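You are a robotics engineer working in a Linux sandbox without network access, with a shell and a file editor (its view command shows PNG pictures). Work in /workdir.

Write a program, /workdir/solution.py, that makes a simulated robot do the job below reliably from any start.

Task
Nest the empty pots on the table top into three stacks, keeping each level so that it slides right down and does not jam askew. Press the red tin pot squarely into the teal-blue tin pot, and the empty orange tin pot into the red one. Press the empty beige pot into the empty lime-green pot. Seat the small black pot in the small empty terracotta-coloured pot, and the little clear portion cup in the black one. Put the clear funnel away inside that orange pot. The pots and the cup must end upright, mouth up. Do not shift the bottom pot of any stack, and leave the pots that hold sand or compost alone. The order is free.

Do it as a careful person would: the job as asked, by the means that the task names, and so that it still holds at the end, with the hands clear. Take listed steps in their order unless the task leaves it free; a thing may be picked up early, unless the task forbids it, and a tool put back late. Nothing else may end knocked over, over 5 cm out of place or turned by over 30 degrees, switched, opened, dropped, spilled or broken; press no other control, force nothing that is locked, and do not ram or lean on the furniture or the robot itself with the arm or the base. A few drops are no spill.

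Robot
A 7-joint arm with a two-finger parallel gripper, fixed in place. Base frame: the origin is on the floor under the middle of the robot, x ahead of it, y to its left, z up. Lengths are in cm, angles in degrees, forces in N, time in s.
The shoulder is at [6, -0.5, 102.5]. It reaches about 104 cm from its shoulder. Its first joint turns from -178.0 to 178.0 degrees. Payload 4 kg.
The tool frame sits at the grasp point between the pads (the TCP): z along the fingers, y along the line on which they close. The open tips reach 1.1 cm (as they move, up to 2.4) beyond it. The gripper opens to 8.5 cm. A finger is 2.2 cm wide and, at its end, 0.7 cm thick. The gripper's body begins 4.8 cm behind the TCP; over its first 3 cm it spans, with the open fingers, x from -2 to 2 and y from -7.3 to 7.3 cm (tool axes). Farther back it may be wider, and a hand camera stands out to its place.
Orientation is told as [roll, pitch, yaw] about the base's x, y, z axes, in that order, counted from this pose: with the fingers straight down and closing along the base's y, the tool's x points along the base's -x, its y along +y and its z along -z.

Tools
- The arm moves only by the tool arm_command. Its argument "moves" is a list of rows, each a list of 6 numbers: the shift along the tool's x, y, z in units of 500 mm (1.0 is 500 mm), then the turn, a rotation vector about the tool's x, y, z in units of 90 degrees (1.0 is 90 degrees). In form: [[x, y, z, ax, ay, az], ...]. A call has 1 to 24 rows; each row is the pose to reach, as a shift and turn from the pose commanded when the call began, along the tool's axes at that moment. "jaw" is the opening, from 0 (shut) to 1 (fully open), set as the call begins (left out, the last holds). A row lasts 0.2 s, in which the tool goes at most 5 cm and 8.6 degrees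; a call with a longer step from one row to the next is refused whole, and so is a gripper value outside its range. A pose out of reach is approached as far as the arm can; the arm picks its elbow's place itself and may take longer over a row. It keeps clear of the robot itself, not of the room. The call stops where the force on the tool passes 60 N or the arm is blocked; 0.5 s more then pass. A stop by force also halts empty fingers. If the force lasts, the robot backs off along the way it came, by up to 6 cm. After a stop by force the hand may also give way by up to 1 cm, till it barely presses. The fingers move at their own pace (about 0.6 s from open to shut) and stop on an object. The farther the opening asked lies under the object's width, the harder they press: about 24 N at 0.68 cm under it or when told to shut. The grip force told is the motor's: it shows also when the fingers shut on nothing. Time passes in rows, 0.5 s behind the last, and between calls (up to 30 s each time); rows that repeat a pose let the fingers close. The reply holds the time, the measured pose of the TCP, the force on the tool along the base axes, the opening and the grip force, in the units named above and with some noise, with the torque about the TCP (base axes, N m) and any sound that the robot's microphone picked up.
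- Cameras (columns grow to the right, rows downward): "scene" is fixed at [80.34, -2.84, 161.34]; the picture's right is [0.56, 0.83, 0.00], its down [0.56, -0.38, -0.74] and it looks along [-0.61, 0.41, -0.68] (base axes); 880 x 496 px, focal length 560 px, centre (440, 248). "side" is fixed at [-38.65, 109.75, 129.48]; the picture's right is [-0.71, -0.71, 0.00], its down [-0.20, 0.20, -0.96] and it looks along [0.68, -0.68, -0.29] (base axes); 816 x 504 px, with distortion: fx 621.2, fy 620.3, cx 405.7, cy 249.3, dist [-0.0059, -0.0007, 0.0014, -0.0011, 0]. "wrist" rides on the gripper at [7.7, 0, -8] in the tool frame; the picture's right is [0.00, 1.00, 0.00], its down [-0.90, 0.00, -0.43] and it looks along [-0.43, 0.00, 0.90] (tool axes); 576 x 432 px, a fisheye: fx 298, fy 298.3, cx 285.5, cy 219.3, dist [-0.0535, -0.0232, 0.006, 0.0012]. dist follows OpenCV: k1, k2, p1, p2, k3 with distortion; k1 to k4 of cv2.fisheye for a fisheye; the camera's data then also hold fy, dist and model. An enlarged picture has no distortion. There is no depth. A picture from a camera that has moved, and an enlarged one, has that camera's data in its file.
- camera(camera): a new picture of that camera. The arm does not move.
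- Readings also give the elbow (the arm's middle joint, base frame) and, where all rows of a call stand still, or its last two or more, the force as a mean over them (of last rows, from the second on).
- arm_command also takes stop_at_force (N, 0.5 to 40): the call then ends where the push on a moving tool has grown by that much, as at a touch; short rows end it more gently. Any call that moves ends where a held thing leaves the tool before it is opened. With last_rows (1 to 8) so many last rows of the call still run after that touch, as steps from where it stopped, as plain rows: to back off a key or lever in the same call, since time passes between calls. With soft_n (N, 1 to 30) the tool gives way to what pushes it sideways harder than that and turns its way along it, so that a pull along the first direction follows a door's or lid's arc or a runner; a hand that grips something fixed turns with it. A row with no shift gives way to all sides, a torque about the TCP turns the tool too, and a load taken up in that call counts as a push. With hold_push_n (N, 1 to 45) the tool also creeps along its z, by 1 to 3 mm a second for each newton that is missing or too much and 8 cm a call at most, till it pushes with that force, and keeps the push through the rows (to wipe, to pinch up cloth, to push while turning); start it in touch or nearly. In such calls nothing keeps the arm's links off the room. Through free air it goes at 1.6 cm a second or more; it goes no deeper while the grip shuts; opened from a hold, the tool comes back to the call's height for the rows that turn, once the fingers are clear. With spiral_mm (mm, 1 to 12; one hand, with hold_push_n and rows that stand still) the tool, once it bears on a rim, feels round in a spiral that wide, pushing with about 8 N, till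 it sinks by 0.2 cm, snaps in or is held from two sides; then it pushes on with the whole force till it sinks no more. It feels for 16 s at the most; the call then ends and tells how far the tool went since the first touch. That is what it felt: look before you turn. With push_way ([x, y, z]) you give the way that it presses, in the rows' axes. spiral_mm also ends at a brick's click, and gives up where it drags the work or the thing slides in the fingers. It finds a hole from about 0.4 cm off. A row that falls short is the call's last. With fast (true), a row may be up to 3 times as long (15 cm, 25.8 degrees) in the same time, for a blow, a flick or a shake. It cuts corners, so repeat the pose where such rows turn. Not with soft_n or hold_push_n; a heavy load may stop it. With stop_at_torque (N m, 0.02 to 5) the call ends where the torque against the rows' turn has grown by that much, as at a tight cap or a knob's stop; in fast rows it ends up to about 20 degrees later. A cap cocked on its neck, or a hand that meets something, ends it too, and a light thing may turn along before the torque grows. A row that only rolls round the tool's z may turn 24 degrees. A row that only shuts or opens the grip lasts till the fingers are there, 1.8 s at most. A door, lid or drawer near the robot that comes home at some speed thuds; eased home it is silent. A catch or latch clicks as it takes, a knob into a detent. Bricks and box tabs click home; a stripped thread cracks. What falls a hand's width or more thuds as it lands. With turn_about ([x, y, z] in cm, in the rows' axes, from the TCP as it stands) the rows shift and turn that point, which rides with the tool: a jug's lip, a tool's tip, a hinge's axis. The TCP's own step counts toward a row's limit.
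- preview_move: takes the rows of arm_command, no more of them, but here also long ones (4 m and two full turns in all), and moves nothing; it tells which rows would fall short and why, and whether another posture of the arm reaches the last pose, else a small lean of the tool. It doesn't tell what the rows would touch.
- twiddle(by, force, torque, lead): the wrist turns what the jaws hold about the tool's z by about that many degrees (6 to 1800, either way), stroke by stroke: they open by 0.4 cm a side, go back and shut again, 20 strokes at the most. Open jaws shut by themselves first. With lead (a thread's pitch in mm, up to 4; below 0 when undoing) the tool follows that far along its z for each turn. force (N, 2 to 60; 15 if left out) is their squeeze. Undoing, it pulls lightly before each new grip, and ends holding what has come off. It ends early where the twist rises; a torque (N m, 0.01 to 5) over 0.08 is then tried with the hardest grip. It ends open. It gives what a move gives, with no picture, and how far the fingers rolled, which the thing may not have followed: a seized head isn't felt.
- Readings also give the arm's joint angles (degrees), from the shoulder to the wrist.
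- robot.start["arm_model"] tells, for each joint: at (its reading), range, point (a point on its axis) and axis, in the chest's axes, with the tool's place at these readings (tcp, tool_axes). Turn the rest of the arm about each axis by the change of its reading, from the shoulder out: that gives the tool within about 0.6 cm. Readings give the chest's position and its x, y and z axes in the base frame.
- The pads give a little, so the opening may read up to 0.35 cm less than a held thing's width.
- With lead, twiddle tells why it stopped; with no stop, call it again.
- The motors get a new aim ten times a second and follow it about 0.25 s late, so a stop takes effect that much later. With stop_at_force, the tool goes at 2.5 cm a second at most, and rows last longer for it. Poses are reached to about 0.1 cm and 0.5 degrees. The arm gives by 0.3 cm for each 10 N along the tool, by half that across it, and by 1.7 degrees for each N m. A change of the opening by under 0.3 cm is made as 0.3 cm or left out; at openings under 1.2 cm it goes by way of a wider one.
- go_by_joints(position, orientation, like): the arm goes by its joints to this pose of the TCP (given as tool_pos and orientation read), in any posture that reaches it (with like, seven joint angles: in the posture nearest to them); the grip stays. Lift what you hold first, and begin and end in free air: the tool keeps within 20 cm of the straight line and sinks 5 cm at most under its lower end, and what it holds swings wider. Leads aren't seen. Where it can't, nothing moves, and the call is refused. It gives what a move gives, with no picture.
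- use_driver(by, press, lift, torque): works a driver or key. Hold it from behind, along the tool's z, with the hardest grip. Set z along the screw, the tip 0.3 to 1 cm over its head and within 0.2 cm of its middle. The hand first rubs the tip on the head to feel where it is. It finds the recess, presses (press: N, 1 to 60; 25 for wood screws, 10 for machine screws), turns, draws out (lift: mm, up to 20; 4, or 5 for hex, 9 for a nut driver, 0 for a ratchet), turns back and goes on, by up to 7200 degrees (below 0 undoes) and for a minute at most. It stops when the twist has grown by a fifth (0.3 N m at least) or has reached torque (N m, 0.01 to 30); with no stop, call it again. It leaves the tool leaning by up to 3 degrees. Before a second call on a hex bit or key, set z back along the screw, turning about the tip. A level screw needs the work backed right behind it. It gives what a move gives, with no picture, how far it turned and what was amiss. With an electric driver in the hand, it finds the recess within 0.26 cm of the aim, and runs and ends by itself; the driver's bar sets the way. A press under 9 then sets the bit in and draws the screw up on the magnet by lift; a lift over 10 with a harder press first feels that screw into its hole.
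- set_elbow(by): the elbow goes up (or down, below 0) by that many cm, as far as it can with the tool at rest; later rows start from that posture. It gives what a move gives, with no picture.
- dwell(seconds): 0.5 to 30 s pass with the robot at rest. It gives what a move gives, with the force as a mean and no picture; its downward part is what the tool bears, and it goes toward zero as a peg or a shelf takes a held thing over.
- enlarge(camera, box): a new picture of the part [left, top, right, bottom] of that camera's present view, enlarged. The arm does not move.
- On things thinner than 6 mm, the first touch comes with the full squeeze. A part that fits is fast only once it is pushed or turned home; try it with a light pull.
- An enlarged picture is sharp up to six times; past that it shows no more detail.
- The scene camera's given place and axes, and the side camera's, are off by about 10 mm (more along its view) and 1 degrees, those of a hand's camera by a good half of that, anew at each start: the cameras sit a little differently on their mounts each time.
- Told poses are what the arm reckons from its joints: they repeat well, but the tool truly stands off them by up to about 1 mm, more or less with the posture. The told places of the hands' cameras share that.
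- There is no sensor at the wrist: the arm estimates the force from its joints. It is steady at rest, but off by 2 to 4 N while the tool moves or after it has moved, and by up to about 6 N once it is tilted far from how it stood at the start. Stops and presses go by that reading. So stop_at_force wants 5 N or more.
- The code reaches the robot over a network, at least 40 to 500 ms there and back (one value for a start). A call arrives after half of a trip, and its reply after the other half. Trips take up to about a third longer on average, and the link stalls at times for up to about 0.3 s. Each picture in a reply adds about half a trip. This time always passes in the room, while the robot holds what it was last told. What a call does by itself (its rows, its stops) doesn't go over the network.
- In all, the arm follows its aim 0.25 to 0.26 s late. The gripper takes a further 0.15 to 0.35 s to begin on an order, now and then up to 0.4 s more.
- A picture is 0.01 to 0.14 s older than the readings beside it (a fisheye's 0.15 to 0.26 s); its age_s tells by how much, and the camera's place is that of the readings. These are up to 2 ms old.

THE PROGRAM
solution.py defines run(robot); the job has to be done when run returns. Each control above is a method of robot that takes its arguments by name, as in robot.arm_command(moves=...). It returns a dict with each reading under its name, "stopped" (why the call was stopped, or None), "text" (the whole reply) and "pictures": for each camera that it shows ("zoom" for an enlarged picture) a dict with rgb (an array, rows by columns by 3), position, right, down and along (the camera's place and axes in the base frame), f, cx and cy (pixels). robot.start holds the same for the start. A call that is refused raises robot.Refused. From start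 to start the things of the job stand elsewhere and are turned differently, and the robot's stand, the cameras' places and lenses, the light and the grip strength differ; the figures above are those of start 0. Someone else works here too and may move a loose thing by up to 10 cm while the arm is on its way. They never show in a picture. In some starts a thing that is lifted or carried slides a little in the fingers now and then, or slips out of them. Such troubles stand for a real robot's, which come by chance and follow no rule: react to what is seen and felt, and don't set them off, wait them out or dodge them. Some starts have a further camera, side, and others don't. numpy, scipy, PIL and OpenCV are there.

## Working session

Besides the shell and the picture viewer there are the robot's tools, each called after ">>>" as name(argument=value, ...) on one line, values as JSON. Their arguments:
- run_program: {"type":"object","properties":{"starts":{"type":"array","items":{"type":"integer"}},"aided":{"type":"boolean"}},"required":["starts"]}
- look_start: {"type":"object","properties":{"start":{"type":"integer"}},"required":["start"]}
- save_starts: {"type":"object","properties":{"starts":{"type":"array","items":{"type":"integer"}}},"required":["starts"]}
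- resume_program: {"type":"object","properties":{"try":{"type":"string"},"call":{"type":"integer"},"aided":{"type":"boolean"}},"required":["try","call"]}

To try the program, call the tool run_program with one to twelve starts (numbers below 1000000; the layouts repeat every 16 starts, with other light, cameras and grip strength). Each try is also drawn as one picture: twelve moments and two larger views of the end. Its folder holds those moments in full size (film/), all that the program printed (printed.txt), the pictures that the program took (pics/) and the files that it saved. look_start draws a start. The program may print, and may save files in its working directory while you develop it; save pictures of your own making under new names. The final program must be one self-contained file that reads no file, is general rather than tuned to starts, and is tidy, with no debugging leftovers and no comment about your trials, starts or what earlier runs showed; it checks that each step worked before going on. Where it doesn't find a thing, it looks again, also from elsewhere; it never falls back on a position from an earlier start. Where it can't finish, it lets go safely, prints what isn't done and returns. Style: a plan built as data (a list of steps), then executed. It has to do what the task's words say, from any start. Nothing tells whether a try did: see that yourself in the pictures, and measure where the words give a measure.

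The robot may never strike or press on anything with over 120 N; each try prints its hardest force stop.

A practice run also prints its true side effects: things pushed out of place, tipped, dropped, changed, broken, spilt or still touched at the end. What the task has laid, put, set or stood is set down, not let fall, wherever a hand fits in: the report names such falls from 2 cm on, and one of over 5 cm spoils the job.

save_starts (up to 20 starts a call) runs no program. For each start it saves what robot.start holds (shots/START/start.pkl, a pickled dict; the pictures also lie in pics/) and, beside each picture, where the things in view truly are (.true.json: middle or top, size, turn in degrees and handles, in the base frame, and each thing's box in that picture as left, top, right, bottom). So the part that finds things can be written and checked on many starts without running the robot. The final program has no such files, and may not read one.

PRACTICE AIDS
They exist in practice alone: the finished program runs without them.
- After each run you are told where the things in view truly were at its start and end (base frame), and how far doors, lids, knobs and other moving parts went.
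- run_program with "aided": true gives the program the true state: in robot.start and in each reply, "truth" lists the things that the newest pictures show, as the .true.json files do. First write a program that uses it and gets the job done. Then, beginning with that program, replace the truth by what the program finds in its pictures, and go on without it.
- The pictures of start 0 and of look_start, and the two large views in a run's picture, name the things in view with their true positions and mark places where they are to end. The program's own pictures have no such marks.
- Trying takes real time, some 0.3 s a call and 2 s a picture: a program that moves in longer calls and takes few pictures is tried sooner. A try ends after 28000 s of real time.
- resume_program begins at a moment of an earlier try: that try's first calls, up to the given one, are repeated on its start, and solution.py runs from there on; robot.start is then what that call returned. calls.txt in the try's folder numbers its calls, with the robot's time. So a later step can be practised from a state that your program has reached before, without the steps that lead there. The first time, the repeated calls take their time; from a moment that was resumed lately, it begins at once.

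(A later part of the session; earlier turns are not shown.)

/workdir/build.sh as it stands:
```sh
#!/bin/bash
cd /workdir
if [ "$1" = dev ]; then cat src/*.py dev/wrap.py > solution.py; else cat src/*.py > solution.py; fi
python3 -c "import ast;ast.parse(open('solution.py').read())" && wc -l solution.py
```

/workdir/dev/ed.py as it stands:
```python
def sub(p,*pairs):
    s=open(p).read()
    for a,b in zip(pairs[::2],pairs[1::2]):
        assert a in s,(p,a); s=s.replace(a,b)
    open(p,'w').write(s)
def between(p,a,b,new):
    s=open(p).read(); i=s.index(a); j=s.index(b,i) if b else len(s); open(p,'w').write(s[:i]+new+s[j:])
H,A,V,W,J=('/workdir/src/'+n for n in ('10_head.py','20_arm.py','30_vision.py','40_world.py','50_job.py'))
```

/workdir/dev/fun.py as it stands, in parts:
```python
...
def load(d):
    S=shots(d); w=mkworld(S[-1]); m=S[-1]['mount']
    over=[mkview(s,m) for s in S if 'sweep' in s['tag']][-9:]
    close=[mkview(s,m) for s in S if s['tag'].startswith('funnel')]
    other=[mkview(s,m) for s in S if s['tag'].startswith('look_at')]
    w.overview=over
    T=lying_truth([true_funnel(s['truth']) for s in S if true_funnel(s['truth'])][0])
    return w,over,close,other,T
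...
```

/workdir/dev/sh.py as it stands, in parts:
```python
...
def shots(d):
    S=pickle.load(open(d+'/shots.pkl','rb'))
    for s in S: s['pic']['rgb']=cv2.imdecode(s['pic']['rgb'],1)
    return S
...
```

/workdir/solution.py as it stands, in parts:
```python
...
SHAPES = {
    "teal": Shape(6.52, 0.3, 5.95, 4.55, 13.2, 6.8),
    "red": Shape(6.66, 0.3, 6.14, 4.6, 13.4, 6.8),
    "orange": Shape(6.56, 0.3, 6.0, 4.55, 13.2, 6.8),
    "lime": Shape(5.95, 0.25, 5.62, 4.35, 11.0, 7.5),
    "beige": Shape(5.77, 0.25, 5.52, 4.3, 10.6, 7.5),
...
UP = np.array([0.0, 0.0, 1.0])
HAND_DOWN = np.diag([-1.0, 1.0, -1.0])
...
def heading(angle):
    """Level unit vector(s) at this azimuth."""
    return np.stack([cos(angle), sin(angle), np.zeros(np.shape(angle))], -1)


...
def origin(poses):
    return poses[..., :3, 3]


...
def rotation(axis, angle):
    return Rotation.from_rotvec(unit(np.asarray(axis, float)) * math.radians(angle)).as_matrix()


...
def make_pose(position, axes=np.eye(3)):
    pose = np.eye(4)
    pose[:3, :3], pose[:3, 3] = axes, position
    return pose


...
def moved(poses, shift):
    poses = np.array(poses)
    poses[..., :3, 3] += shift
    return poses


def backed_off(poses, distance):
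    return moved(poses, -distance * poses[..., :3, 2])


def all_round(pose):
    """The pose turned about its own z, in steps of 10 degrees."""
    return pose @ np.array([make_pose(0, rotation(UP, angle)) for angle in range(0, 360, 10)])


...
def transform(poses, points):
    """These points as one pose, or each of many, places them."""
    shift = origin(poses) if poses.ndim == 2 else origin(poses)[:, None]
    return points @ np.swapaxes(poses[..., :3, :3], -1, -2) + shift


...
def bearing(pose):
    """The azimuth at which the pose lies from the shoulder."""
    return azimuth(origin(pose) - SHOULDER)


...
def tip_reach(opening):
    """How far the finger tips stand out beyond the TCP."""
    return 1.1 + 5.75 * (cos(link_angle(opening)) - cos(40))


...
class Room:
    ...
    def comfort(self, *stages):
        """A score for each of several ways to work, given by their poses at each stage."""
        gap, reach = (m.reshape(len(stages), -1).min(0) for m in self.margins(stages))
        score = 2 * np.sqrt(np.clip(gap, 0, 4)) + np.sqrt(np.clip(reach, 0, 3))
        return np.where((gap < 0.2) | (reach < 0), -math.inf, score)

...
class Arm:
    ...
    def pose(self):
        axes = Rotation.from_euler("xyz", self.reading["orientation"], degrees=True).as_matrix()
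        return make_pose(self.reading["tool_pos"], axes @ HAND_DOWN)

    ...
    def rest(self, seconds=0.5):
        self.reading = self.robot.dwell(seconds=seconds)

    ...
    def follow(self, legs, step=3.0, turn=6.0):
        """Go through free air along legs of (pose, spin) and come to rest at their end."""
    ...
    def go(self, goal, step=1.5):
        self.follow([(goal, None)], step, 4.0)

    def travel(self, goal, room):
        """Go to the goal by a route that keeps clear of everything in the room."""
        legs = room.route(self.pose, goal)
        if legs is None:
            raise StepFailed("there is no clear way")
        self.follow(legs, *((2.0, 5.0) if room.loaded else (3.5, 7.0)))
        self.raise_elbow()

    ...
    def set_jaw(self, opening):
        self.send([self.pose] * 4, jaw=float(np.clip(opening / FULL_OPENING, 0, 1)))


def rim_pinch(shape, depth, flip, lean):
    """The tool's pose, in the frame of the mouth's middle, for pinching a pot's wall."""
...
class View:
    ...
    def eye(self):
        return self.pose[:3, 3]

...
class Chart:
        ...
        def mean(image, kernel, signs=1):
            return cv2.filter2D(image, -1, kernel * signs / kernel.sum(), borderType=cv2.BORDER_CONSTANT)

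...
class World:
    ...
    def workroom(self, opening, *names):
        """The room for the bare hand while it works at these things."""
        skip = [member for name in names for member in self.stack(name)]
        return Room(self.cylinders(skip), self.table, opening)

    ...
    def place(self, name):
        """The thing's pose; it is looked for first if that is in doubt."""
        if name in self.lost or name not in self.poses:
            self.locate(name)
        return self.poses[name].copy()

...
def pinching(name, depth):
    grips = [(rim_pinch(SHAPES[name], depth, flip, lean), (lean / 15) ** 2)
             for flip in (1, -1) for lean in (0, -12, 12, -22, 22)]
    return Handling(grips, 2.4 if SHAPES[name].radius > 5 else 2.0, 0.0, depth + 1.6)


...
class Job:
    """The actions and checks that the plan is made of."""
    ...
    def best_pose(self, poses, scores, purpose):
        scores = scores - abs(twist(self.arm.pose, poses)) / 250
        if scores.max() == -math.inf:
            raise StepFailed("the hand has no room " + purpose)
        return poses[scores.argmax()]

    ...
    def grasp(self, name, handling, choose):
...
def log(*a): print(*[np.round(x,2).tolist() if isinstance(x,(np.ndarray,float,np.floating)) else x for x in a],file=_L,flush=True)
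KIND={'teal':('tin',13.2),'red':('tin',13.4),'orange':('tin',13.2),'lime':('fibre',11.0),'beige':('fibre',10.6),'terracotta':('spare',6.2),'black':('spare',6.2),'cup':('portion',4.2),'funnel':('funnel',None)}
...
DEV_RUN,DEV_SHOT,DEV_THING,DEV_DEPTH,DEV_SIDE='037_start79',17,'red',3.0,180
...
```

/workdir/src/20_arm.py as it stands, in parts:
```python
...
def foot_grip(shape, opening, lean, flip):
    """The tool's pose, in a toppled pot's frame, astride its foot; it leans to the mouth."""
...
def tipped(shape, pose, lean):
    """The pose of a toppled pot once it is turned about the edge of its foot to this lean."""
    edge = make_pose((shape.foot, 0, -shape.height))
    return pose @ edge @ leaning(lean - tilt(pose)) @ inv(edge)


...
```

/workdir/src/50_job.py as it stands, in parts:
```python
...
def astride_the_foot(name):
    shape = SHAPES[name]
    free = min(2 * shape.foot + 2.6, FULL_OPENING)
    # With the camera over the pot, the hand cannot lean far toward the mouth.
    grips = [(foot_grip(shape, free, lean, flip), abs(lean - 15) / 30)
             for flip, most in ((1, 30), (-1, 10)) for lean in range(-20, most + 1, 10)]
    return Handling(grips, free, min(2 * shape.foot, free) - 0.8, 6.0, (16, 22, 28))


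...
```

```bash
cd /workdir && python3 - <<'E'
import sys; sys.path.insert(0,'dev')
from ed import *
sub(J,'((1, 30), (-1, 10)) for lean in range(-20, most + 1, 10)','((1, 55), (-1, 35)) for lean in range(-10, most + 1, 5)')
E
python3 /tmp/g1.py | awk '/camera/{ if ($2>=25) print; next} {print}'
```

```text
red 25 camera to foot 2.2 3.6
red 30 camera to foot 1.8 3.4
red 35 camera to foot 1.0 3.2
red 40 camera to foot 0.1 2.7
red 45 camera to foot -0.9 2.1
red 50 camera to foot -1.9 1.4
red 55 camera to foot -2.9 0.7
red 25 camera to mouth 0.8 3.6
red 30 camera to mouth 0.0 3.4
red 35 camera to mouth -0.5 3.2
beige 25 camera to foot 1.9 3.4
beige 30 camera to foot 1.5 3.3
beige 35 camera to foot 1.1 3.0
beige 40 camera to foot 0.5 2.5
beige 45 camera to foot 0.1 1.8
beige 50 camera to foot -0.4 1.2
beige 55 camera to foot -1.0 0.5
beige 25 camera to mouth 1.9 3.4
beige 30 camera to mouth 1.5 3.3
beige 35 camera to mouth 1.1 3.0
black 25 camera to foot 0.6 2.8
black 30 camera to foot 0.2 2.4
black 35 camera to foot -0.2 2.2
black 40 camera to foot -0.5 2.0
black 45 camera to foot -0.6 1.9
black 50 camera to foot -0.5 1.9
black 55 camera to foot -0.4 1.9
black 25 camera to mouth 0.6 2.8
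black 30 camera to mouth 0.2 2.4
black 35 camera to mouth -0.2 2.2
037_start79     red  .. .. .. 28 22 .. .. 16 16 22 .. 28 .. .. .. 22 22 22 .. .. 28 .. .. ..
037_start79  orange  .. .. 28 16 16 16 16 16 .. .. .. .. .. .. 28 16 22 28 28 22 .. .. .. ..
037_start79   beige  .. .. .. 22 22 16 28 .. .. .. .. .. .. .. .. .. .. .. 22 .. .. .. .. ..
037_start79   black  28 22 16 16 16 16 16 16 16 22 22 .. 22 22 16 16 16 16 16 16 16 22 28 ..
037_start80     red  .. .. .. .. .. .. .. 16 16 .. 22 28 .. .. .. .. .. .. 28 22 22 22 .. ..
037_start80  orange  .. .. .. .. .. 16 16 16 16 16 16 16 .. .. .. .. .. .. 16 22 28 28 16 16
037_start80   beige  .. .. .. .. .. .. 28 .. .. .. .. .. .. .. .. .. .. .. .. .. .. .. .. ..
037_start80   black  .. .. .. .. .. .. 28 28 .. .. .. .. .. .. .. .. .. .. .. .. .. .. .. ..
037_start75     red  .. .. .. .. .. .. .. 22 16 .. 22 22 28 .. .. .. .. .. 22 22 22 22 .. ..
037_start75  orange  .. .. .. .. 16 16 16 16 16 16 16 .. .. .. .. .. 28 16 16 16 22 22 22 ..
037_start75   beige  .. .. .. .. .. .. 22 22 28 .. .. .. .. .. .. .. .. .. .. .. .. .. .. ..
037_start75   black  .. .. .. .. .. .. 28 28 .. .. .. .. .. .. .. .. .. .. .. 28 .. .. .. ..
028_start57     red  .. .. .. .. .. .. .. .. 16 .. .. .. .. .. .. .. .. .. 28 22 22 28 .. ..
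028_start57  orange  28 .. .. 28 16 16 16 16 16 16 16 16 .. .. .. .. 16 16 16 16 22 28 28 22
028_start57   beige  .. .. .. .. .. .. 28 28 .. .. .. .. .. .. .. .. .. .. .. .. .. .. .. ..
028_start57   black  .. .. .. .. .. .. .. .. .. .. .. .. .. .. .. .. .. .. .. .. .. .. .. ..
```

```bash
cd /workdir && cat > dev/x_foot.py <<'E'

# ---- dev: grip a toppled pot by its foot and lift it
def _run(robot):
    job=Job(robot); w,arm=job.world,job.arm
    s=pickle.load(open(f'/workdir/runs/{DEV_RUN}/shots.pkl','rb'))[DEV_SHOT]
    w.mount,w.table,w.poses,w.jars=s['mount'],s['table'],dict(s['poses']),s['jars']
    name=DEV_THING; w.lost.add(name); w.place(name); h=astride_the_foot(name)
    grips=np.array([foot_grip(SHAPES[name],h.free,DEV_LEAN,f) for f in DEV_FLIPS])
    def choose():
        p=w.poses[name]@grips; return job.best_pose(p,w.workroom(h.free,name).comfort(p,backed_off(p,6)),'x')
    def show(t):
        arm.rest(1); r=robot.r.camera(camera='wrist'); print(t,arm.opening,arm.reading['finger_force'],arm.reading['contact_force'],[(t['centre'],t['tilt']) for t in r['truth'] if t['name'].startswith(KIND[name][0]) and t['size'][2]==KIND[name][1]])
    job.grasp(name,h,choose); show('grip')
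    arm.go(moved(arm.pose,3*UP),0.5); show('3')
    arm.go(moved(arm.pose,8*UP),1.0); show('11'); arm.rest(5); show('later')
    y=w.poses[name][:3,1]
    arm.go(make_pose(origin(arm.pose),rotation(y,-15)@arm.pose[:3,:3])); show('turned 15')
E
./build.sh dev; echo "DEV_RUN,DEV_SHOT,DEV_THING,DEV_LEAN,DEV_FLIPS='037_start79',18,'red',15,(1,-1)" >> solution.py; cat dev/x_foot.py >> solution.py
```

```text
1829 solution.py
```

>>> resume_program(try="runs/037_start79", call=76, aided=true)

```text
start 79: the program ran to its end; ended at 163 s after 5 calls; force stops 0; side effects: red pot was not pressed home; picture: runs/040_start79/film.png
truly, at the start (base frame, cm): tin plant pot middle [60.7, -1.4, 91.7], turned -70.0 degrees; tin plant pot middle [42.0, 10.0, 91.6], turned 90.0 degrees; tin plant pot middle [39.3, -10.3, 91.6], turned 105.0 degrees; fibre plant pot middle [71.4, 10.9, 90.3], turned 90.0 degrees; fibre plant pot middle [57.0, 17.0, 90.5], turned 90.0 degrees; spare nursery pot middle [64.1, -15.9, 88.1], turned 98.0 degrees; spare nursery pot middle [58.0, 42.0, 88.1], turned 90.0 degrees; portion cup middle [49.0, 43.0, 87.1], turned 90.0 degrees; funnel middle [53.5, 28.9, 86.6], turned 55.0 degrees; terrarium middle [35.2, 34.1, 98.5], turned 90.0 degrees; pebble middle [36.3, 36.6, 91.0], turned 139.0 degrees; pebble middle [40.8, 28.2, 90.9], turned -102.0 degrees; cork stopper middle [24.9, 19.6, 87.2], turned 90.0 degrees; cork stopper middle [26.1, 6.0, 87.2], turned 140.0 degrees; pebble middle [50.4, 30.4, 85.9], turned 128.0 degrees; planting stick middle [31.4, 0.6, 85.2], turned 54.0 degrees
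truly, at the end (base frame, cm): tin plant pot middle [58.6, -2.4, 91.7], turned -77.0 degrees; tin plant pot middle [42.0, 10.0, 91.6], turned 90.0 degrees; tin plant pot middle [39.3, -10.3, 91.6], turned 105.0 degrees; fibre plant pot middle [71.4, 10.9, 90.3], turned 90.0 degrees; fibre plant pot middle [57.0, 17.0, 90.5], turned 90.0 degrees; spare nursery pot middle [64.1, -15.9, 88.1], turned 98.0 degrees; spare nursery pot middle [58.0, 42.0, 88.1], turned 90.0 degrees; portion cup middle [49.0, 43.0, 87.1], turned 90.0 degrees; funnel middle [53.5, 28.9, 86.6], turned 55.0 degrees; planting stick middle [67.1, -1.7, 85.2], turned 60.0 degrees; pebble middle [87.0, -11.2, 91.0], turned -137.0 degrees; terrarium middle [87.9, -8.5, 98.5], turned 90.0 degrees; moss scrap middle [85.2, 2.2, 85.5], turned 158.0 degrees; creeping fig plant middle [82.6, 15.4, 87.6], turned 90.0 degrees; planting stick middle [31.4, 0.6, 85.2], turned 54.0 degrees; pebble middle [95.0, -4.4, 90.9], turned 118.0 degrees
~~~^^^^^^^^^^^^^^^^^^^^^^^^^^^^^^^^^^^^^^^^^^^^^^^^^^^^^^^^^^
  File "solution.py", line 1768, in g
    try: r=f(self,*a,**k)
           ~^^^^^^^^^^^^^
  File "solution.py", line 1368, in best_pose
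    raise StepFailed("the hand has no room " + purpose)
<run_path>.StepFailed: the hand has no room x
```

```bash
cd /workdir && cut -c1-200 runs/040_start79/log.txt
```

```text
   0.0 #-1    locate red
 160.3 #0      track red 1 True [0.36, 0.69, 0.1, 0.1] [58.75, -2.37, 98.47] err [0.15, 0.03, 0.07] tilt 0.0/0
Traceback (most recent call last):
  File "solution.py", line 1827, in run
    try: _run(Spy(robot))
         ~~~~^^^^^^^^^^^^
  File "solution.py", line 1843, in _run
    job.grasp(name,h,choose); show('grip')
    ~~~~~~~~~^^^^^^^^^^^^^^^
  File "solution.py", line 1768, in g
    try: r=f(self,*a,**k)
           ~^^^^^^^^^^^^^
  File "solution.py", line 1470, in grasp
    grip = self.hover_over(name, handling, choose)
  File "solution.py", line 1768, in g
    try: r=f(self,*a,**k)
           ~^^^^^^^^^^^^^
  File "solution.py", line 1457, in hover_over
    grip = inv(expected) @ choose()
                           ~~~~~~^^
  File "solution.py", line 1840, in choose
    p=w.poses[name]@grips; return job.best_pose(p,w.workroom(h.free,name).comfort(p,backed_off(p,6)),'x')
                                  ~~~~~~~~~~~~~^^^^^^^^^^^^^^^^^^^^^^^^^^^^^^^^^^^^^^^^^^^^^^^^^^^^^^^^^^
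  File "solution.py", line 1768, in g
    try: r=f(self,*a,**k)
           ~^^^^^^^^^^^^^
  File "solution.py", line 1368, in best_pose
    raise StepFailed("the hand has no room " + purpose)
<run_path>.StepFailed: the hand has no room x
```

```bash
cd /workdir && cat > dev/x_tip.py <<'E'

# ---- dev: tip a pot over toward yaw, then go on
def _load(job):
    w=job.world; s=pickle.load(open(f'/workdir/runs/{DEV_RUN}/shots.pkl','rb'))[DEV_SHOT]
    w.mount,w.table,w.poses,w.jars=s['mount'],s['table'],dict(s['poses']),s['jars']
    w.middle=np.mean([origin(w.poses[n])[:2] for n in ('teal','lime')],0)+(7,0)
def _tip(job,name,yaw):
    w,arm,s=job.world,job.arm,SHAPES[name]; arm.set_jaw(0)
    P=w.poses[name]@make_pose(0,rotation(UP,yaw)); pts=[transform(tipped(s,P,t),np.array([s.wall-1.0,0,-1.6]))+tip_reach(0)*UP for t in np.linspace(0,DEV_TIP,14)]
    room=w.workroom(0,name); R=np.concatenate([all_round(make_pose(0,HAND_DOWN))]+[make_pose(0,rotation(heading(bearing(P)+90),-l))@all_round(make_pose(0,HAND_DOWN)) for l in (15,25)])
    sc=room.comfort(moved(R,pts[0]+5*UP),moved(R,pts[0]),moved(R,pts[-1]))-2*abs(R[:,:3,1]@heading(yaw))-3*(1+R[:,2,2]); R=R[sc.argmax()]
    arm.travel(moved(R,pts[0]+5*UP),w.room()); arm.go(moved(R,pts[0]))
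    arm.follow([(moved(R,p),None) for p in pts[1:]],0.6); arm.go(moved(arm.pose,(0,0,0.1)+3*heading(yaw))); arm.go(moved(arm.pose,12*UP)); arm.rest(2)
    w.lost.add(name)
DEV_TIP=48
E
cat > dev/x_foot.py <<'E'
def _run(robot):
    job=Job(robot); w,arm=job.world,job.arm; _load(job); name=DEV_THING
    if DEV_YAW is not None: _tip(job,name,DEV_YAW)
    w.lost.add(name); w.place(name); h=astride_the_foot(name)
    grips=np.array([foot_grip(SHAPES[name],h.free,l,f) for f in (1,-1) for l in DEV_LEANS])
    def choose():
        p=w.poses[name]@grips; return job.best_pose(p,w.workroom(h.free,name).comfort(p,backed_off(p,6)),'x')
    def show(t):
        arm.rest(1); r=robot.r.camera(camera='wrist'); print(t,arm.opening,arm.reading['finger_force'],arm.reading['contact_force'],[(t['centre'],t['tilt']) for t in r['truth'] if t['name'].startswith(KIND[name][0]) and t['size'][2]==KIND[name][1]])
    job.grasp(name,h,choose); show('grip')
    arm.go(moved(arm.pose,3*UP),0.5); show('3')
    arm.go(moved(arm.pose,8*UP),1.0); show('11'); arm.rest(5); show('later')
    y=w.poses[name][:3,1]
    arm.go(make_pose(origin(arm.pose),rotation(y,-15)@arm.pose[:3,:3])); show('turned 15')
E
grep -n "STEP" runs/037_start78/log.txt; for t in $(grep "== STEP" runs/037_start78/log.txt | awk '{print $1}'); do grep " $t s" runs/037_start78/calls.txt | tail -1; done
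./build.sh dev; echo "DEV_RUN,DEV_SHOT,DEV_THING,DEV_YAW,DEV_LEANS='037_start78',17,'red',245,(10,20)" >> solution.py; cat dev/x_tip.py dev/x_foot.py >> solution.py
```

```text
15: 109.7 #16    == STEP press the red pot into the teal-blue one
34: 173.1 #23    == STEP press the orange pot into the red one
51: 226.2 #29    == STEP press the beige pot into the lime-green one
68: 278.7 #35    == STEP seat the black pot in the terracotta one
85: 337.2 #41    == STEP seat the cup in the black pot
99: 395.1 #46    == STEP put the funnel away in the orange pot
56 109.7 s camera
88 173.1 s dwell
118 226.2 s camera
147 278.7 s dwell
178 337.2 s dwell
206 395.1 s dwell
1829 solution.py
```

>>> resume_program(try="runs/037_start78", call=56, aided=true)

```text
start 78: the program ran to its end; ended at 148 s after 14 calls; force stops 0; side effects: none; picture: runs/041_start78/film.png
truly, at the start (base frame, cm): tin plant pot middle [51.0, 34.8, 91.7], turned -25.0 degrees; tin plant pot middle [29.7, 29.7, 91.6], turned 135.0 degrees; tin plant pot middle [42.7, 11.9, 91.6], turned -113.0 degrees; fibre plant pot middle [49.9, 51.1, 90.3], turned 135.0 degrees; fibre plant pot middle [35.4, 45.3, 90.5], turned 135.0 degrees; spare nursery pot middle [65.1, 32.5, 88.1], turned 135.0 degrees; spare nursery pot middle [18.4, 63.6, 88.1], turned 135.0 degrees; portion cup middle [11.3, 58.0, 87.1], turned 135.0 degrees; funnel middle [24.4, 51.2, 86.6], turned 100.0 degrees; pebble middle [16.0, 41.7, 90.9], turned -57.0 degrees; terrarium middle [7.9, 41.9, 98.5], turned 135.0 degrees; pebble middle [6.9, 44.4, 91.0], turned -176.0 degrees; cork stopper middle [10.8, 24.4, 87.2], turned 135.0 degrees; pebble middle [21.3, 50.1, 85.9], turned 173.0 degrees; cork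 stopper middle [21.3, 15.6, 87.2], turned -175.0 degrees; planting stick middle [30.3, 53.2, 85.2], turned 78.0 degrees
truly, at the end (base frame, cm): tin plant pot middle [45.1, 23.1, 91.7], turned -64.0 degrees; tin plant pot middle [29.7, 29.7, 91.6], turned 135.0 degrees; tin plant pot middle [42.3, 10.7, 91.6], turned -114.0 degrees; fibre plant pot middle [49.9, 51.1, 90.3], turned 135.0 degrees; fibre plant pot middle [35.4, 45.3, 90.5], turned 135.0 degrees; spare nursery pot middle [65.1, 32.5, 88.1], turned 135.0 degrees; spare nursery pot middle [18.4, 63.6, 88.1], turned 135.0 degrees; portion cup middle [11.3, 58.0, 87.1], turned 135.0 degrees; funnel middle [24.4, 51.2, 86.6], turned 100.0 degrees; planting stick middle [55.7, 39.2, 85.2], turned 105.0 degrees; planting stick middle [30.3, 53.2, 85.2], turned 78.0 degrees; stray moss clump middle [41.1, 59.9, 85.6], turned -156.0 degrees; moss scrap middle [32.4, 55.8, 85.4], turned -156.0 degrees; creeping fig plant middle [54.6, 62.2, 87.6], turned 135.0 degrees; pebble middle [38.1, 61.2, 86.0], turned -116.0 degrees; moss scrap middle [65.8, 54.8, 85.5], turned -157.0 degrees
~~~^^^^^^^^^^^^^^^^^^^^^^^^^^^^^^^^^^^^^^^^^^^^^^^^^^^^^^^^^^
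  File "solution.py", line 1768, in g
    try: r=f(self,*a,**k)
           ~^^^^^^^^^^^^^
  File "solution.py", line 1368, in best_pose
    raise StepFailed("the hand has no room " + purpose)
<run_path>.StepFailed: the hand has no room x
```

```bash
cd /workdir && cut -c1-200 runs/041_start78/log.txt
```

```text
 139.7 #-1    locate red
 144.8 #0      track red 1 True [0.01, 0.56, 0.12] [45.1, 23.29, 98.46] err [-0.0, 0.19, 0.06] tilt 0.0/0
Traceback (most recent call last):
  File "solution.py", line 1827, in run
    try: _run(Spy(robot))
         ~~~~^^^^^^^^^^^^
  File "solution.py", line 1855, in _run
    job.grasp(name,h,choose); show('grip')
    ~~~~~~~~~^^^^^^^^^^^^^^^
  File "solution.py", line 1768, in g
    try: r=f(self,*a,**k)
           ~^^^^^^^^^^^^^
  File "solution.py", line 1470, in grasp
    grip = self.hover_over(name, handling, choose)
  File "solution.py", line 1768, in g
    try: r=f(self,*a,**k)
           ~^^^^^^^^^^^^^
  File "solution.py", line 1457, in hover_over
    grip = inv(expected) @ choose()
                           ~~~~~~^^
  File "solution.py", line 1852, in choose
    p=w.poses[name]@grips; return job.best_pose(p,w.workroom(h.free,name).comfort(p,backed_off(p,6)),'x')
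                                  ~~~~~~~~~~~~~^^^^^^^^^^^^^^^^^^^^^^^^^^^^^^^^^^^^^^^^^^^^^^^^^^^^^^^^^^
  File "solution.py", line 1768, in g
    try: r=f(self,*a,**k)
           ~^^^^^^^^^^^^^
  File "solution.py", line 1368, in best_pose
    raise StepFailed("the hand has no room " + purpose)
<run_path>.StepFailed: the hand has no room x
```

```bash
cd /workdir && python3 - <<'E'
import sys; sys.path.insert(0,'dev')
from ed import *
between('dev/x_tip.py','def _tip','DEV_TIP=48','''def _tip(job,name,yaw,shift=(0,0,0)):
    w,arm,s=job.world,job.arm,SHAPES[name]
    P=w.poses[name]@make_pose(0,rotation(UP,yaw)); E=moved(tipped(s,P,DEV_TIP),shift)
    G=np.concatenate([all_round(np.eye(4))@rim_pinch(s,2.4,f,l) for f in (1,-1) for l in (0,-20,20,-35,35)])
    room=w.workroom(2.4,name); sc=room.comfort(backed_off(P@G,5),P@G,moved(E,-np.array(shift))@G,E@G,backed_off(E@G,6)); g=G[sc.argmax()]; log('tip',sc.max())
    arm.set_jaw(2.4); arm.travel(backed_off(P@g,5),w.room()); arm.go(P@g,0.6); arm.set_jaw(0)
    arm.follow([(moved(tipped(s,P,t),np.array(shift)*t/DEV_TIP+0.15*UP)@g,None) for t in np.linspace(0,DEV_TIP,14)[1:]],0.6)
    arm.set_jaw(3); arm.go(backed_off(arm.pose,6)); arm.rest(2); arm.go(moved(arm.pose,6*UP))
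    w.lost.add(name)
''')
sub('dev/x_tip.py','DEV_TIP=48','DEV_TIP=52')
E
./build.sh dev; echo "DEV_RUN,DEV_SHOT,DEV_THING,DEV_YAW,DEV_LEANS='037_start78',17,'red',245,(10,20)" >> solution.py; cat dev/x_tip.py dev/x_foot.py >> solution.py
```

```text
1829 solution.py
```

>>> resume_program(try="runs/037_start78", call=56, aided=true)

```text
start 78: the program ran to its end; ended at 142 s after 14 calls; force stops 0; side effects: none; picture: runs/042_start78/film.png
truly, at the start (base frame, cm): tin plant pot middle [51.0, 34.8, 91.7], turned -25.0 degrees; tin plant pot middle [29.7, 29.7, 91.6], turned 135.0 degrees; tin plant pot middle [42.7, 11.9, 91.6], turned -113.0 degrees; fibre plant pot middle [49.9, 51.1, 90.3], turned 135.0 degrees; fibre plant pot middle [35.4, 45.3, 90.5], turned 135.0 degrees; spare nursery pot middle [65.1, 32.5, 88.1], turned 135.0 degrees; spare nursery pot middle [18.4, 63.6, 88.1], turned 135.0 degrees; portion cup middle [11.3, 58.0, 87.1], turned 135.0 degrees; funnel middle [24.4, 51.2, 86.6], turned 100.0 degrees; pebble middle [16.0, 41.7, 90.9], turned -57.0 degrees; terrarium middle [7.9, 41.9, 98.5], turned 135.0 degrees; pebble middle [6.9, 44.4, 91.0], turned -176.0 degrees; cork stopper middle [10.8, 24.4, 87.2], turned 135.0 degrees; pebble middle [21.3, 50.1, 85.9], turned 173.0 degrees; cork stopper middle [21.3, 15.6, 87.2], turned -175.0 degrees; planting stick middle [30.3, 53.2, 85.2], turned 78.0 degrees
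truly, at the end (base frame, cm): tin plant pot middle [44.8, 33.1, 91.7], turned -26.0 degrees; tin plant pot middle [29.7, 29.7, 91.6], turned 135.0 degrees; tin plant pot middle [42.7, 11.9, 91.6], turned -113.0 degrees; fibre plant pot middle [49.9, 51.1, 90.3], turned 135.0 degrees; fibre plant pot middle [35.4, 45.3, 90.5], turned 135.0 degrees; spare nursery pot middle [65.1, 32.5, 88.1], turned 135.0 degrees; spare nursery pot middle [18.4, 63.6, 88.1], turned 135.0 degrees; portion cup middle [11.3, 58.0, 87.1], turned 135.0 degrees; funnel middle [24.4, 51.2, 86.6], turned 100.0 degrees; planting stick middle [55.7, 39.2, 85.2], turned 105.0 degrees; pebble middle [76.5, 46.6, 91.0], turned -92.0 degrees; planting stick middle [28.9, 15.6, 85.2], turned 99.0 degrees; terrarium middle [75.2, 49.1, 98.5], turned 135.0 degrees; moss scrap middle [65.8, 54.8, 85.5], turned -157.0 degrees; planting stick middle [30.3, 53.2, 85.2], turned 78.0 degrees; creeping fig plant middle [54.6, 62.2, 87.6], turned 135.0 degrees
~~~^^^^^^^^^^^^^^^^^^^^^^^^^^^^^^^^^^^^^^^^^^^^^^^^^^^^^^^^^^
  File "solution.py", line 1768, in g
    try: r=f(self,*a,**k)
           ~^^^^^^^^^^^^^
  File "solution.py", line 1368, in best_pose
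    raise StepFailed("the hand has no room " + purpose)
<run_path>.StepFailed: the hand has no room x
```

```bash
cd /workdir && cut -c1-200 runs/042_start78/log.txt | head -20
```

```text
tip 3.27
 135.5 #-1    locate red
 139.1 #0      track red 1 True [0.09, 0.68, 0.09, 0.08] [44.84, 33.1, 98.46] err [0.04, 0.0, 0.06] tilt 0.0/0
Traceback (most recent call last):
  File "solution.py", line 1827, in run
    try: _run(Spy(robot))
         ~~~~^^^^^^^^^^^^
  File "solution.py", line 1856, in _run
    job.grasp(name,h,choose); show('grip')
    ~~~~~~~~~^^^^^^^^^^^^^^^
  File "solution.py", line 1768, in g
    try: r=f(self,*a,**k)
           ~^^^^^^^^^^^^^
  File "solution.py", line 1470, in grasp
    grip = self.hover_over(name, handling, choose)
  File "solution.py", line 1768, in g
    try: r=f(self,*a,**k)
           ~^^^^^^^^^^^^^
  File "solution.py", line 1457, in hover_over
    grip = inv(expected) @ choose()
```

```bash
cd /workdir && ./build.sh dev; cat dev/x_tip.py dev/x_foot.py >> solution.py; echo "DEV_RUN,DEV_SHOT,DEV_THING,DEV_YAW,DEV_LEANS='037_start78',17,'red',290,(10,20); DEV_TIP=80; DEV_SHIFT=(-3,5,0)" >> solution.py; sed -i 's/_tip(job,name,DEV_YAW)/_tip(job,name,DEV_YAW,DEV_SHIFT)/' solution.py dev/x_foot.py
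```

```text
1829 solution.py
```

>>> resume_program(try="runs/037_start78", call=56, aided=true)

```text
start 78: the program ran to its end; ended at 148 s after 15 calls; force stops 0; side effects: none; picture: runs/043_start78/film.png
truly, at the start (base frame, cm): tin plant pot middle [51.0, 34.8, 91.7], turned -25.0 degrees; tin plant pot middle [29.7, 29.7, 91.6], turned 135.0 degrees; tin plant pot middle [42.7, 11.9, 91.6], turned -113.0 degrees; fibre plant pot middle [49.9, 51.1, 90.3], turned 135.0 degrees; fibre plant pot middle [35.4, 45.3, 90.5], turned 135.0 degrees; spare nursery pot middle [65.1, 32.5, 88.1], turned 135.0 degrees; spare nursery pot middle [18.4, 63.6, 88.1], turned 135.0 degrees; portion cup middle [11.3, 58.0, 87.1], turned 135.0 degrees; funnel middle [24.4, 51.2, 86.6], turned 100.0 degrees; pebble middle [16.0, 41.7, 90.9], turned -57.0 degrees; terrarium middle [7.9, 41.9, 98.5], turned 135.0 degrees; pebble middle [6.9, 44.4, 91.0], turned -176.0 degrees; cork stopper middle [10.8, 24.4, 87.2], turned 135.0 degrees; pebble middle [21.3, 50.1, 85.9], turned 173.0 degrees; cork stopper middle [21.3, 15.6, 87.2], turned -175.0 degrees; planting stick middle [30.3, 53.2, 85.2], turned 78.0 degrees
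truly, at the end (base frame, cm): tin plant pot middle [44.8, 33.1, 91.7], turned -26.0 degrees; tin plant pot middle [29.7, 29.7, 91.6], turned 135.0 degrees; tin plant pot middle [42.7, 11.9, 91.6], turned -113.0 degrees; fibre plant pot middle [49.9, 51.1, 90.3], turned 135.0 degrees; fibre plant pot middle [35.4, 45.3, 90.5], turned 135.0 degrees; spare nursery pot middle [65.1, 32.5, 88.1], turned 135.0 degrees; spare nursery pot middle [18.4, 63.6, 88.1], turned 135.0 degrees; portion cup middle [11.3, 58.0, 87.1], turned 135.0 degrees; funnel middle [24.4, 51.2, 86.6], turned 100.0 degrees; planting stick middle [55.7, 39.2, 85.2], turned 105.0 degrees; planting stick middle [30.3, 53.2, 85.2], turned 78.0 degrees; stray moss clump middle [41.1, 59.9, 85.6], turned -156.0 degrees; moss scrap middle [32.4, 55.8, 85.4], turned -156.0 degrees; creeping fig plant middle [54.6, 62.2, 87.6], turned 135.0 degrees; pebble middle [38.1, 61.2, 86.0], turned -116.0 degrees; moss scrap middle [65.8, 54.8, 85.5], turned -157.0 degrees
~~~^^^^^^^^^^^^^^^^^^^^^^^^^^^^^^^^^^^^^^^^^^^^^^^^^^^^^^^^^^
  File "solution.py", line 1768, in g
    try: r=f(self,*a,**k)
           ~^^^^^^^^^^^^^
  File "solution.py", line 1368, in best_pose
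    raise StepFailed("the hand has no room " + purpose)
<run_path>.StepFailed: the hand has no room x
```

```bash
cd /workdir && cut -c1-200 runs/043_start78/log.txt | head -14
```

```text
tip 5.64
 140.9 #-1    locate red
 145.6 #0      track red 1 True [0.06, 0.7, 0.11, 0.07] [44.8, 33.14, 98.46] err [0.0, 0.04, 0.06] tilt 0.0/0
Traceback (most recent call last):
  File "solution.py", line 1827, in run
    try: _run(Spy(robot))
         ~~~~^^^^^^^^^^^^
  File "solution.py", line 1855, in _run
    job.grasp(name,h,choose); show('grip')
    ~~~~~~~~~^^^^^^^^^^^^^^^
  File "solution.py", line 1768, in g
    try: r=f(self,*a,**k)
           ~^^^^^^^^^^^^^
  File "solution.py", line 1470, in grasp
```

```bash
cd /workdir && python3 - <<'E'
import sys; sys.path.insert(0,'dev')
from ed import *
between('dev/x_tip.py','def _tip','DEV_TIP=52','''def _tip(job,name,yaw,shift=(0,0,0)):
    w,arm,s=job.world,job.arm,SHAPES[name]
    G=np.concatenate([all_round(np.eye(4))@rim_pinch(s,2.4,f,l) for f in (1,-1) for l in (0,-20,20,-35,35)])
    def choose():
        P=w.poses[name]@make_pose(0,rotation(UP,yaw)); E=moved(tipped(s,P,DEV_TIP),shift)
        room=w.workroom(2.4,name); sc=room.comfort(backed_off(P@G,5),P@G,E@G,backed_off(E@G,6)); log('tip',sc.max()); return P@G[sc.argmax()]
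    job.grasp(name,pinching(name,2.4),choose); P=w.poses[name]@make_pose(0,rotation(UP,yaw)); g=inv(P)@arm.pose
    arm.follow([(moved(tipped(s,P,t),np.array(shift)*t/DEV_TIP+0.15*UP)@g,None) for t in np.linspace(0,DEV_TIP,14)[1:]],0.6)
    arm.set_jaw(3); arm.go(backed_off(arm.pose,6)); arm.rest(2); arm.go(moved(arm.pose,6*UP))
    w.lost.add(name)
''')
E
./build.sh dev; cat dev/x_tip.py dev/x_foot.py >> solution.py; echo "DEV_RUN,DEV_SHOT,DEV_THING,DEV_YAW,DEV_LEANS='037_start78',17,'red',290,(10,20); DEV_TIP=78; DEV_SHIFT=(0,4,0)" >> solution.py
```

```text
1829 solution.py
```

>>> resume_program(try="runs/037_start78", call=56, aided=true)

```text
start 78: the program ran to its end; ended at 184 s after 38 calls; force stops 0; side effects: red pot tipped; picture: runs/044_start78/film.png
truly, at the start (base frame, cm): tin plant pot middle [51.0, 34.8, 91.7], turned -25.0 degrees; tin plant pot middle [29.7, 29.7, 91.6], turned 135.0 degrees; tin plant pot middle [42.7, 11.9, 91.6], turned -113.0 degrees; fibre plant pot middle [49.9, 51.1, 90.3], turned 135.0 degrees; fibre plant pot middle [35.4, 45.3, 90.5], turned 135.0 degrees; spare nursery pot middle [65.1, 32.5, 88.1], turned 135.0 degrees; spare nursery pot middle [18.4, 63.6, 88.1], turned 135.0 degrees; portion cup middle [11.3, 58.0, 87.1], turned 135.0 degrees; funnel middle [24.4, 51.2, 86.6], turned 100.0 degrees; pebble middle [16.0, 41.7, 90.9], turned -57.0 degrees; terrarium middle [7.9, 41.9, 98.5], turned 135.0 degrees; pebble middle [6.9, 44.4, 91.0], turned -176.0 degrees; cork stopper middle [10.8, 24.4, 87.2], turned 135.0 degrees; pebble middle [21.3, 50.1, 85.9], turned 173.0 degrees; cork stopper middle [21.3, 15.6, 87.2], turned -175.0 degrees; planting stick middle [30.3,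 53.2, 85.2], turned 78.0 degrees
truly, at the end (base frame, cm): tin plant pot middle [47.1, 26.0, 90.5], turned 19.0 degrees; tin plant pot middle [29.7, 29.7, 91.6], turned 135.0 degrees; tin plant pot middle [42.7, 11.9, 91.6], turned -113.0 degrees; fibre plant pot middle [49.9, 51.1, 90.3], turned 135.0 degrees; fibre plant pot middle [35.4, 45.3, 90.5], turned 135.0 degrees; spare nursery pot middle [65.1, 32.5, 88.1], turned 135.0 degrees; spare nursery pot middle [18.4, 63.6, 88.1], turned 135.0 degrees; portion cup middle [11.3, 58.0, 87.1], turned 135.0 degrees; funnel middle [24.4, 51.2, 86.6], turned 100.0 degrees; planting stick middle [55.7, 39.2, 85.2], turned 105.0 degrees; planting stick middle [28.9, 15.6, 85.2], turned 99.0 degrees; planting stick middle [30.3, 53.2, 85.2], turned 78.0 degrees; moss scrap middle [32.4, 55.8, 85.4], turned -156.0 degrees; cork stopper middle [21.3, 15.6, 87.2], turned -175.0 degrees; stray moss clump middle [41.1, 59.9, 85.6], turned -156.0 degrees; pebble middle [16.0, 41.7, 90.9], turned -57.0 degrees
grip 8.09 7.9 [1.4, 0.6, 6.3] [([47.1, 26.1, 90.5], 83)]
es,*a,**k)
                ~~~~^^^^^^^^^^^^^^^^
  File "solution.py", line 399, in _arrive
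    raise StepFailed("the move was stopped: " + self.reading["stopped"])
<run_path>.StepFailed: the move was stopped: stopped in row 4: the held thing left the tool; the commanded pose is now the measured one
```

```bash
cd /workdir && cut -c1-200 runs/044_start78/log.txt | head -16
```

```text
tip 5.64
 124.9 #0      track red 1 True [0.06, 0.62, 0.09, 0.06] [44.93, 33.2, 98.46] err [0.13, 0.1, 0.06] tilt 0.0/0
tip 5.62
 130.4 #1      track red 1 True [0.64] [44.86, 33.18, 98.46] err [0.06, 0.08, 0.06] tilt 0.0/0
 135.7 #2     track red 1 True [0.6] [44.89, 33.18, 98.46] err [0.09, 0.08, 0.06] tilt 0.0/0
 137.9 #2    grasp z 98.52 F [0.0, -0.1, 0.0] w 0.3 22.3 
 154.8 #2     locate red
 160.0 #3      track red 1 False [-0.01, 0.18, 0.15] [44.89, 33.18, 98.46] err [-2.11, 7.08, 1.16] tilt 0.0/83
 163.3 #4      track red 2 True [-0.0, 0.62, 0.18, 0.15] [49.55, 20.16, 91.55] err [-0.04, 0.18, 0.08] tilt 82.5/83
 167.9 #4      pose x score 4.42 of 4 at [44.95, 31.04, 93.79] tilt 12.52
 172.3 #5      track red 1 True [0.5] [49.48, 20.29, 91.55] err [-0.05, 0.34, 0.08] tilt 82.5/83
 179.1 #6     track red 1 True [0.39] [49.4, 20.42, 91.55] err [-0.15, 0.45, 0.18] tilt 82.5/83
 181.3 #6    grasp z 94.1 F [1.3, 0.7, 6.4] w 8.09 8.7 
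 184.2 #6    !! arm_command   [0.7, -0.4, 1.1]
 184.2 #6    SHORT [1.6, 0.2] goal [44.97, 31.33, 97.1] x [0.37, -0.9, -0.22] z [-0.08, 0.21, -0.98] room [11.32] j [35.0, 28.4, 6.5, 87.6, -17.6, 63.5, -89.2] elbow [22.79, 11.09, 139.39] [[22.72, 10
Traceback (most recent call last):
```

```bash
cd /workdir && tail -26 runs/044_start78/calls.txt | tr '\n' ';'; sed -i 's/job.grasp(name,h,choose); show/import dataclasses; h=dataclasses.replace(h,**DEV_H); job.grasp(name,h,choose); show/' dev/x_foot.py; ./build.sh dev; cat dev/x_tip.py dev/x_foot.py >> solution.py; echo "DEV_RUN,DEV_SHOT,DEV_THING,DEV_YAW,DEV_LEANS='044_start78',3,'red',None,(10,); DEV_H=dict(holding=0)" >> solution.py; ls runs/044_start78
```

```text
69 135.8 s camera;70 137.9 s arm_command;71 143.1 s arm_command;72 147.2 s arm_command;73 149.0 s arm_command;74 150.6 s arm_command;75 153.2 s dwell;76 154.8 s arm_command;77 159.0 s arm_command;78 160.0 s dwell;79 160.1 s camera;80 162.2 s arm_command;81 163.3 s dwell;82 163.4 s camera;83 167.9 s arm_command;84 171.3 s arm_command;85 172.3 s dwell;86 172.4 s camera;87 173.7 s arm_command;88 178.0 s arm_command;89 179.1 s dwell;90 179.2 s camera;91 181.3 s arm_command;92 182.9 s dwell;93 183.0 s camera;94 184.2 s arm_command;1829 solution.py
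calls.txt
film
film.png
joints.txt
log.txt
pics
printed.txt
shots.pkl
solution.py
```

>>> resume_program(try="runs/044_start78", call=79, aided=true)

```text
start 78: the program ran to its end; ended at 190 s after 19 calls; force stops 0; side effects: red pot tipped; red pot is still touched; picture: runs/045_start78/film.png
truly, at the start (base frame, cm): tin plant pot middle [51.0, 34.8, 91.7], turned -25.0 degrees; tin plant pot middle [29.7, 29.7, 91.6], turned 135.0 degrees; tin plant pot middle [42.7, 11.9, 91.6], turned -113.0 degrees; fibre plant pot middle [49.9, 51.1, 90.3], turned 135.0 degrees; fibre plant pot middle [35.4, 45.3, 90.5], turned 135.0 degrees; spare nursery pot middle [65.1, 32.5, 88.1], turned 135.0 degrees; spare nursery pot middle [18.4, 63.6, 88.1], turned 135.0 degrees; portion cup middle [11.3, 58.0, 87.1], turned 135.0 degrees; funnel middle [24.4, 51.2, 86.6], turned 100.0 degrees; pebble middle [16.0, 41.7, 90.9], turned -57.0 degrees; terrarium middle [7.9, 41.9, 98.5], turned 135.0 degrees; pebble middle [6.9, 44.4, 91.0], turned -176.0 degrees; cork stopper middle [10.8, 24.4, 87.2], turned 135.0 degrees; pebble middle [21.3, 50.1, 85.9], turned 173.0 degrees; cork stopper middle [21.3, 15.6, 87.2], turned -175.0 degrees; planting stick middle [30.3, 53.2, 85.2], turned 78.0 degrees
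truly, at the end (base frame, cm): tin plant pot middle [48.3, 25.7, 90.6], turned 20.0 degrees; tin plant pot middle [29.7, 29.7, 91.6], turned 135.0 degrees; tin plant pot middle [42.7, 11.6, 91.6], turned -113.0 degrees; fibre plant pot middle [49.9, 51.1, 90.3], turned 135.0 degrees; fibre plant pot middle [35.4, 45.3, 90.5], turned 135.0 degrees; spare nursery pot middle [65.1, 32.5, 88.1], turned 135.0 degrees; spare nursery pot middle [18.4, 63.6, 88.1], turned 135.0 degrees; portion cup middle [11.3, 58.0, 87.1], turned 135.0 degrees; funnel middle [24.4, 51.2, 86.6], turned 100.0 degrees; planting stick middle [55.7, 39.2, 85.2], turned 105.0 degrees; planting stick middle [28.9, 15.6, 85.2], turned 99.0 degrees; planting stick middle [30.3, 53.2, 85.2], turned 78.0 degrees; moss scrap middle [32.4, 55.8, 85.4], turned -156.0 degrees; cork stopper middle [21.3, 15.6, 87.2], turned -175.0 degrees; stray moss clump middle [41.1, 59.9, 85.6], turned -156.0 degrees; pebble middle [16.0, 41.7, 90.9], turned -57.0 degrees
grip 7.41 24.8 [-0.9, 2.0, 14.8] [([47.3, 26.1, 90.5], 83)]
es,*a,**k)
                ~~~~^^^^^^^^^^^^^^^^
  File "solution.py", line 399, in _arrive
    raise StepFailed("the move was stopped: " + self.reading["stopped"])
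<run_path>.StepFailed: the move was stopped: stopped in row 6: the held thing left the tool; the commanded pose is now the measured one
```

```bash
cd /workdir && cut -c1-200 runs/045_start78/log.txt | head -12; cd runs/045_start78/pics; ls | tail -8
```

```text
   0.0 #-1    locate red
 162.9 #0      track red 1 False [-0.01, 0.17, 0.14] [44.89, 33.18, 98.46] err [-2.11, 7.08, 1.16] tilt 0.0/83
 166.4 #1      track red 2 True [-0.01, 0.63, 0.14, 0.13] [49.55, 20.15, 91.55] err [-0.03, 0.18, 0.07] tilt 82.4/83
 171.4 #1      pose x score 4.05 of 2 at [44.9, 31.2, 93.66] tilt 2.44
 175.5 #2      track red 1 True [0.67] [49.49, 20.29, 91.55] err [-0.11, 0.3, 0.07] tilt 82.4/83
 183.3 #3     track red 1 True [0.64] [49.42, 20.48, 91.55] err [-0.15, 0.5, 0.17] tilt 82.4/83
 186.0 #3    grasp z 94.53 F [-1.3, 1.9, 14.7] w 7.45 24.4 
 189.6 #3    !! arm_command   [-0.6, 0.5, 2.8]
 189.6 #3    SHORT [0.37, 0.24] goal [44.89, 31.58, 97.54] x [0.39, -0.92, -0.05] z [-0.01, 0.05, -1.0] room [11.69] j [42.7, 28.5, 8.4, 82.8, -6.9, 67.8, -99.6] elbow [21.21, 13.3, 139.39] [[21.84, 1
Traceback (most recent call last):
  File "solution.py", line 1827, in run
    try: _run(Spy(robot))
108_wrist.json
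108_wrist.png
113_wrist.json
113_wrist.png
119_wrist.json
119_wrist.png
122_wrist.json
122_wrist.png
```

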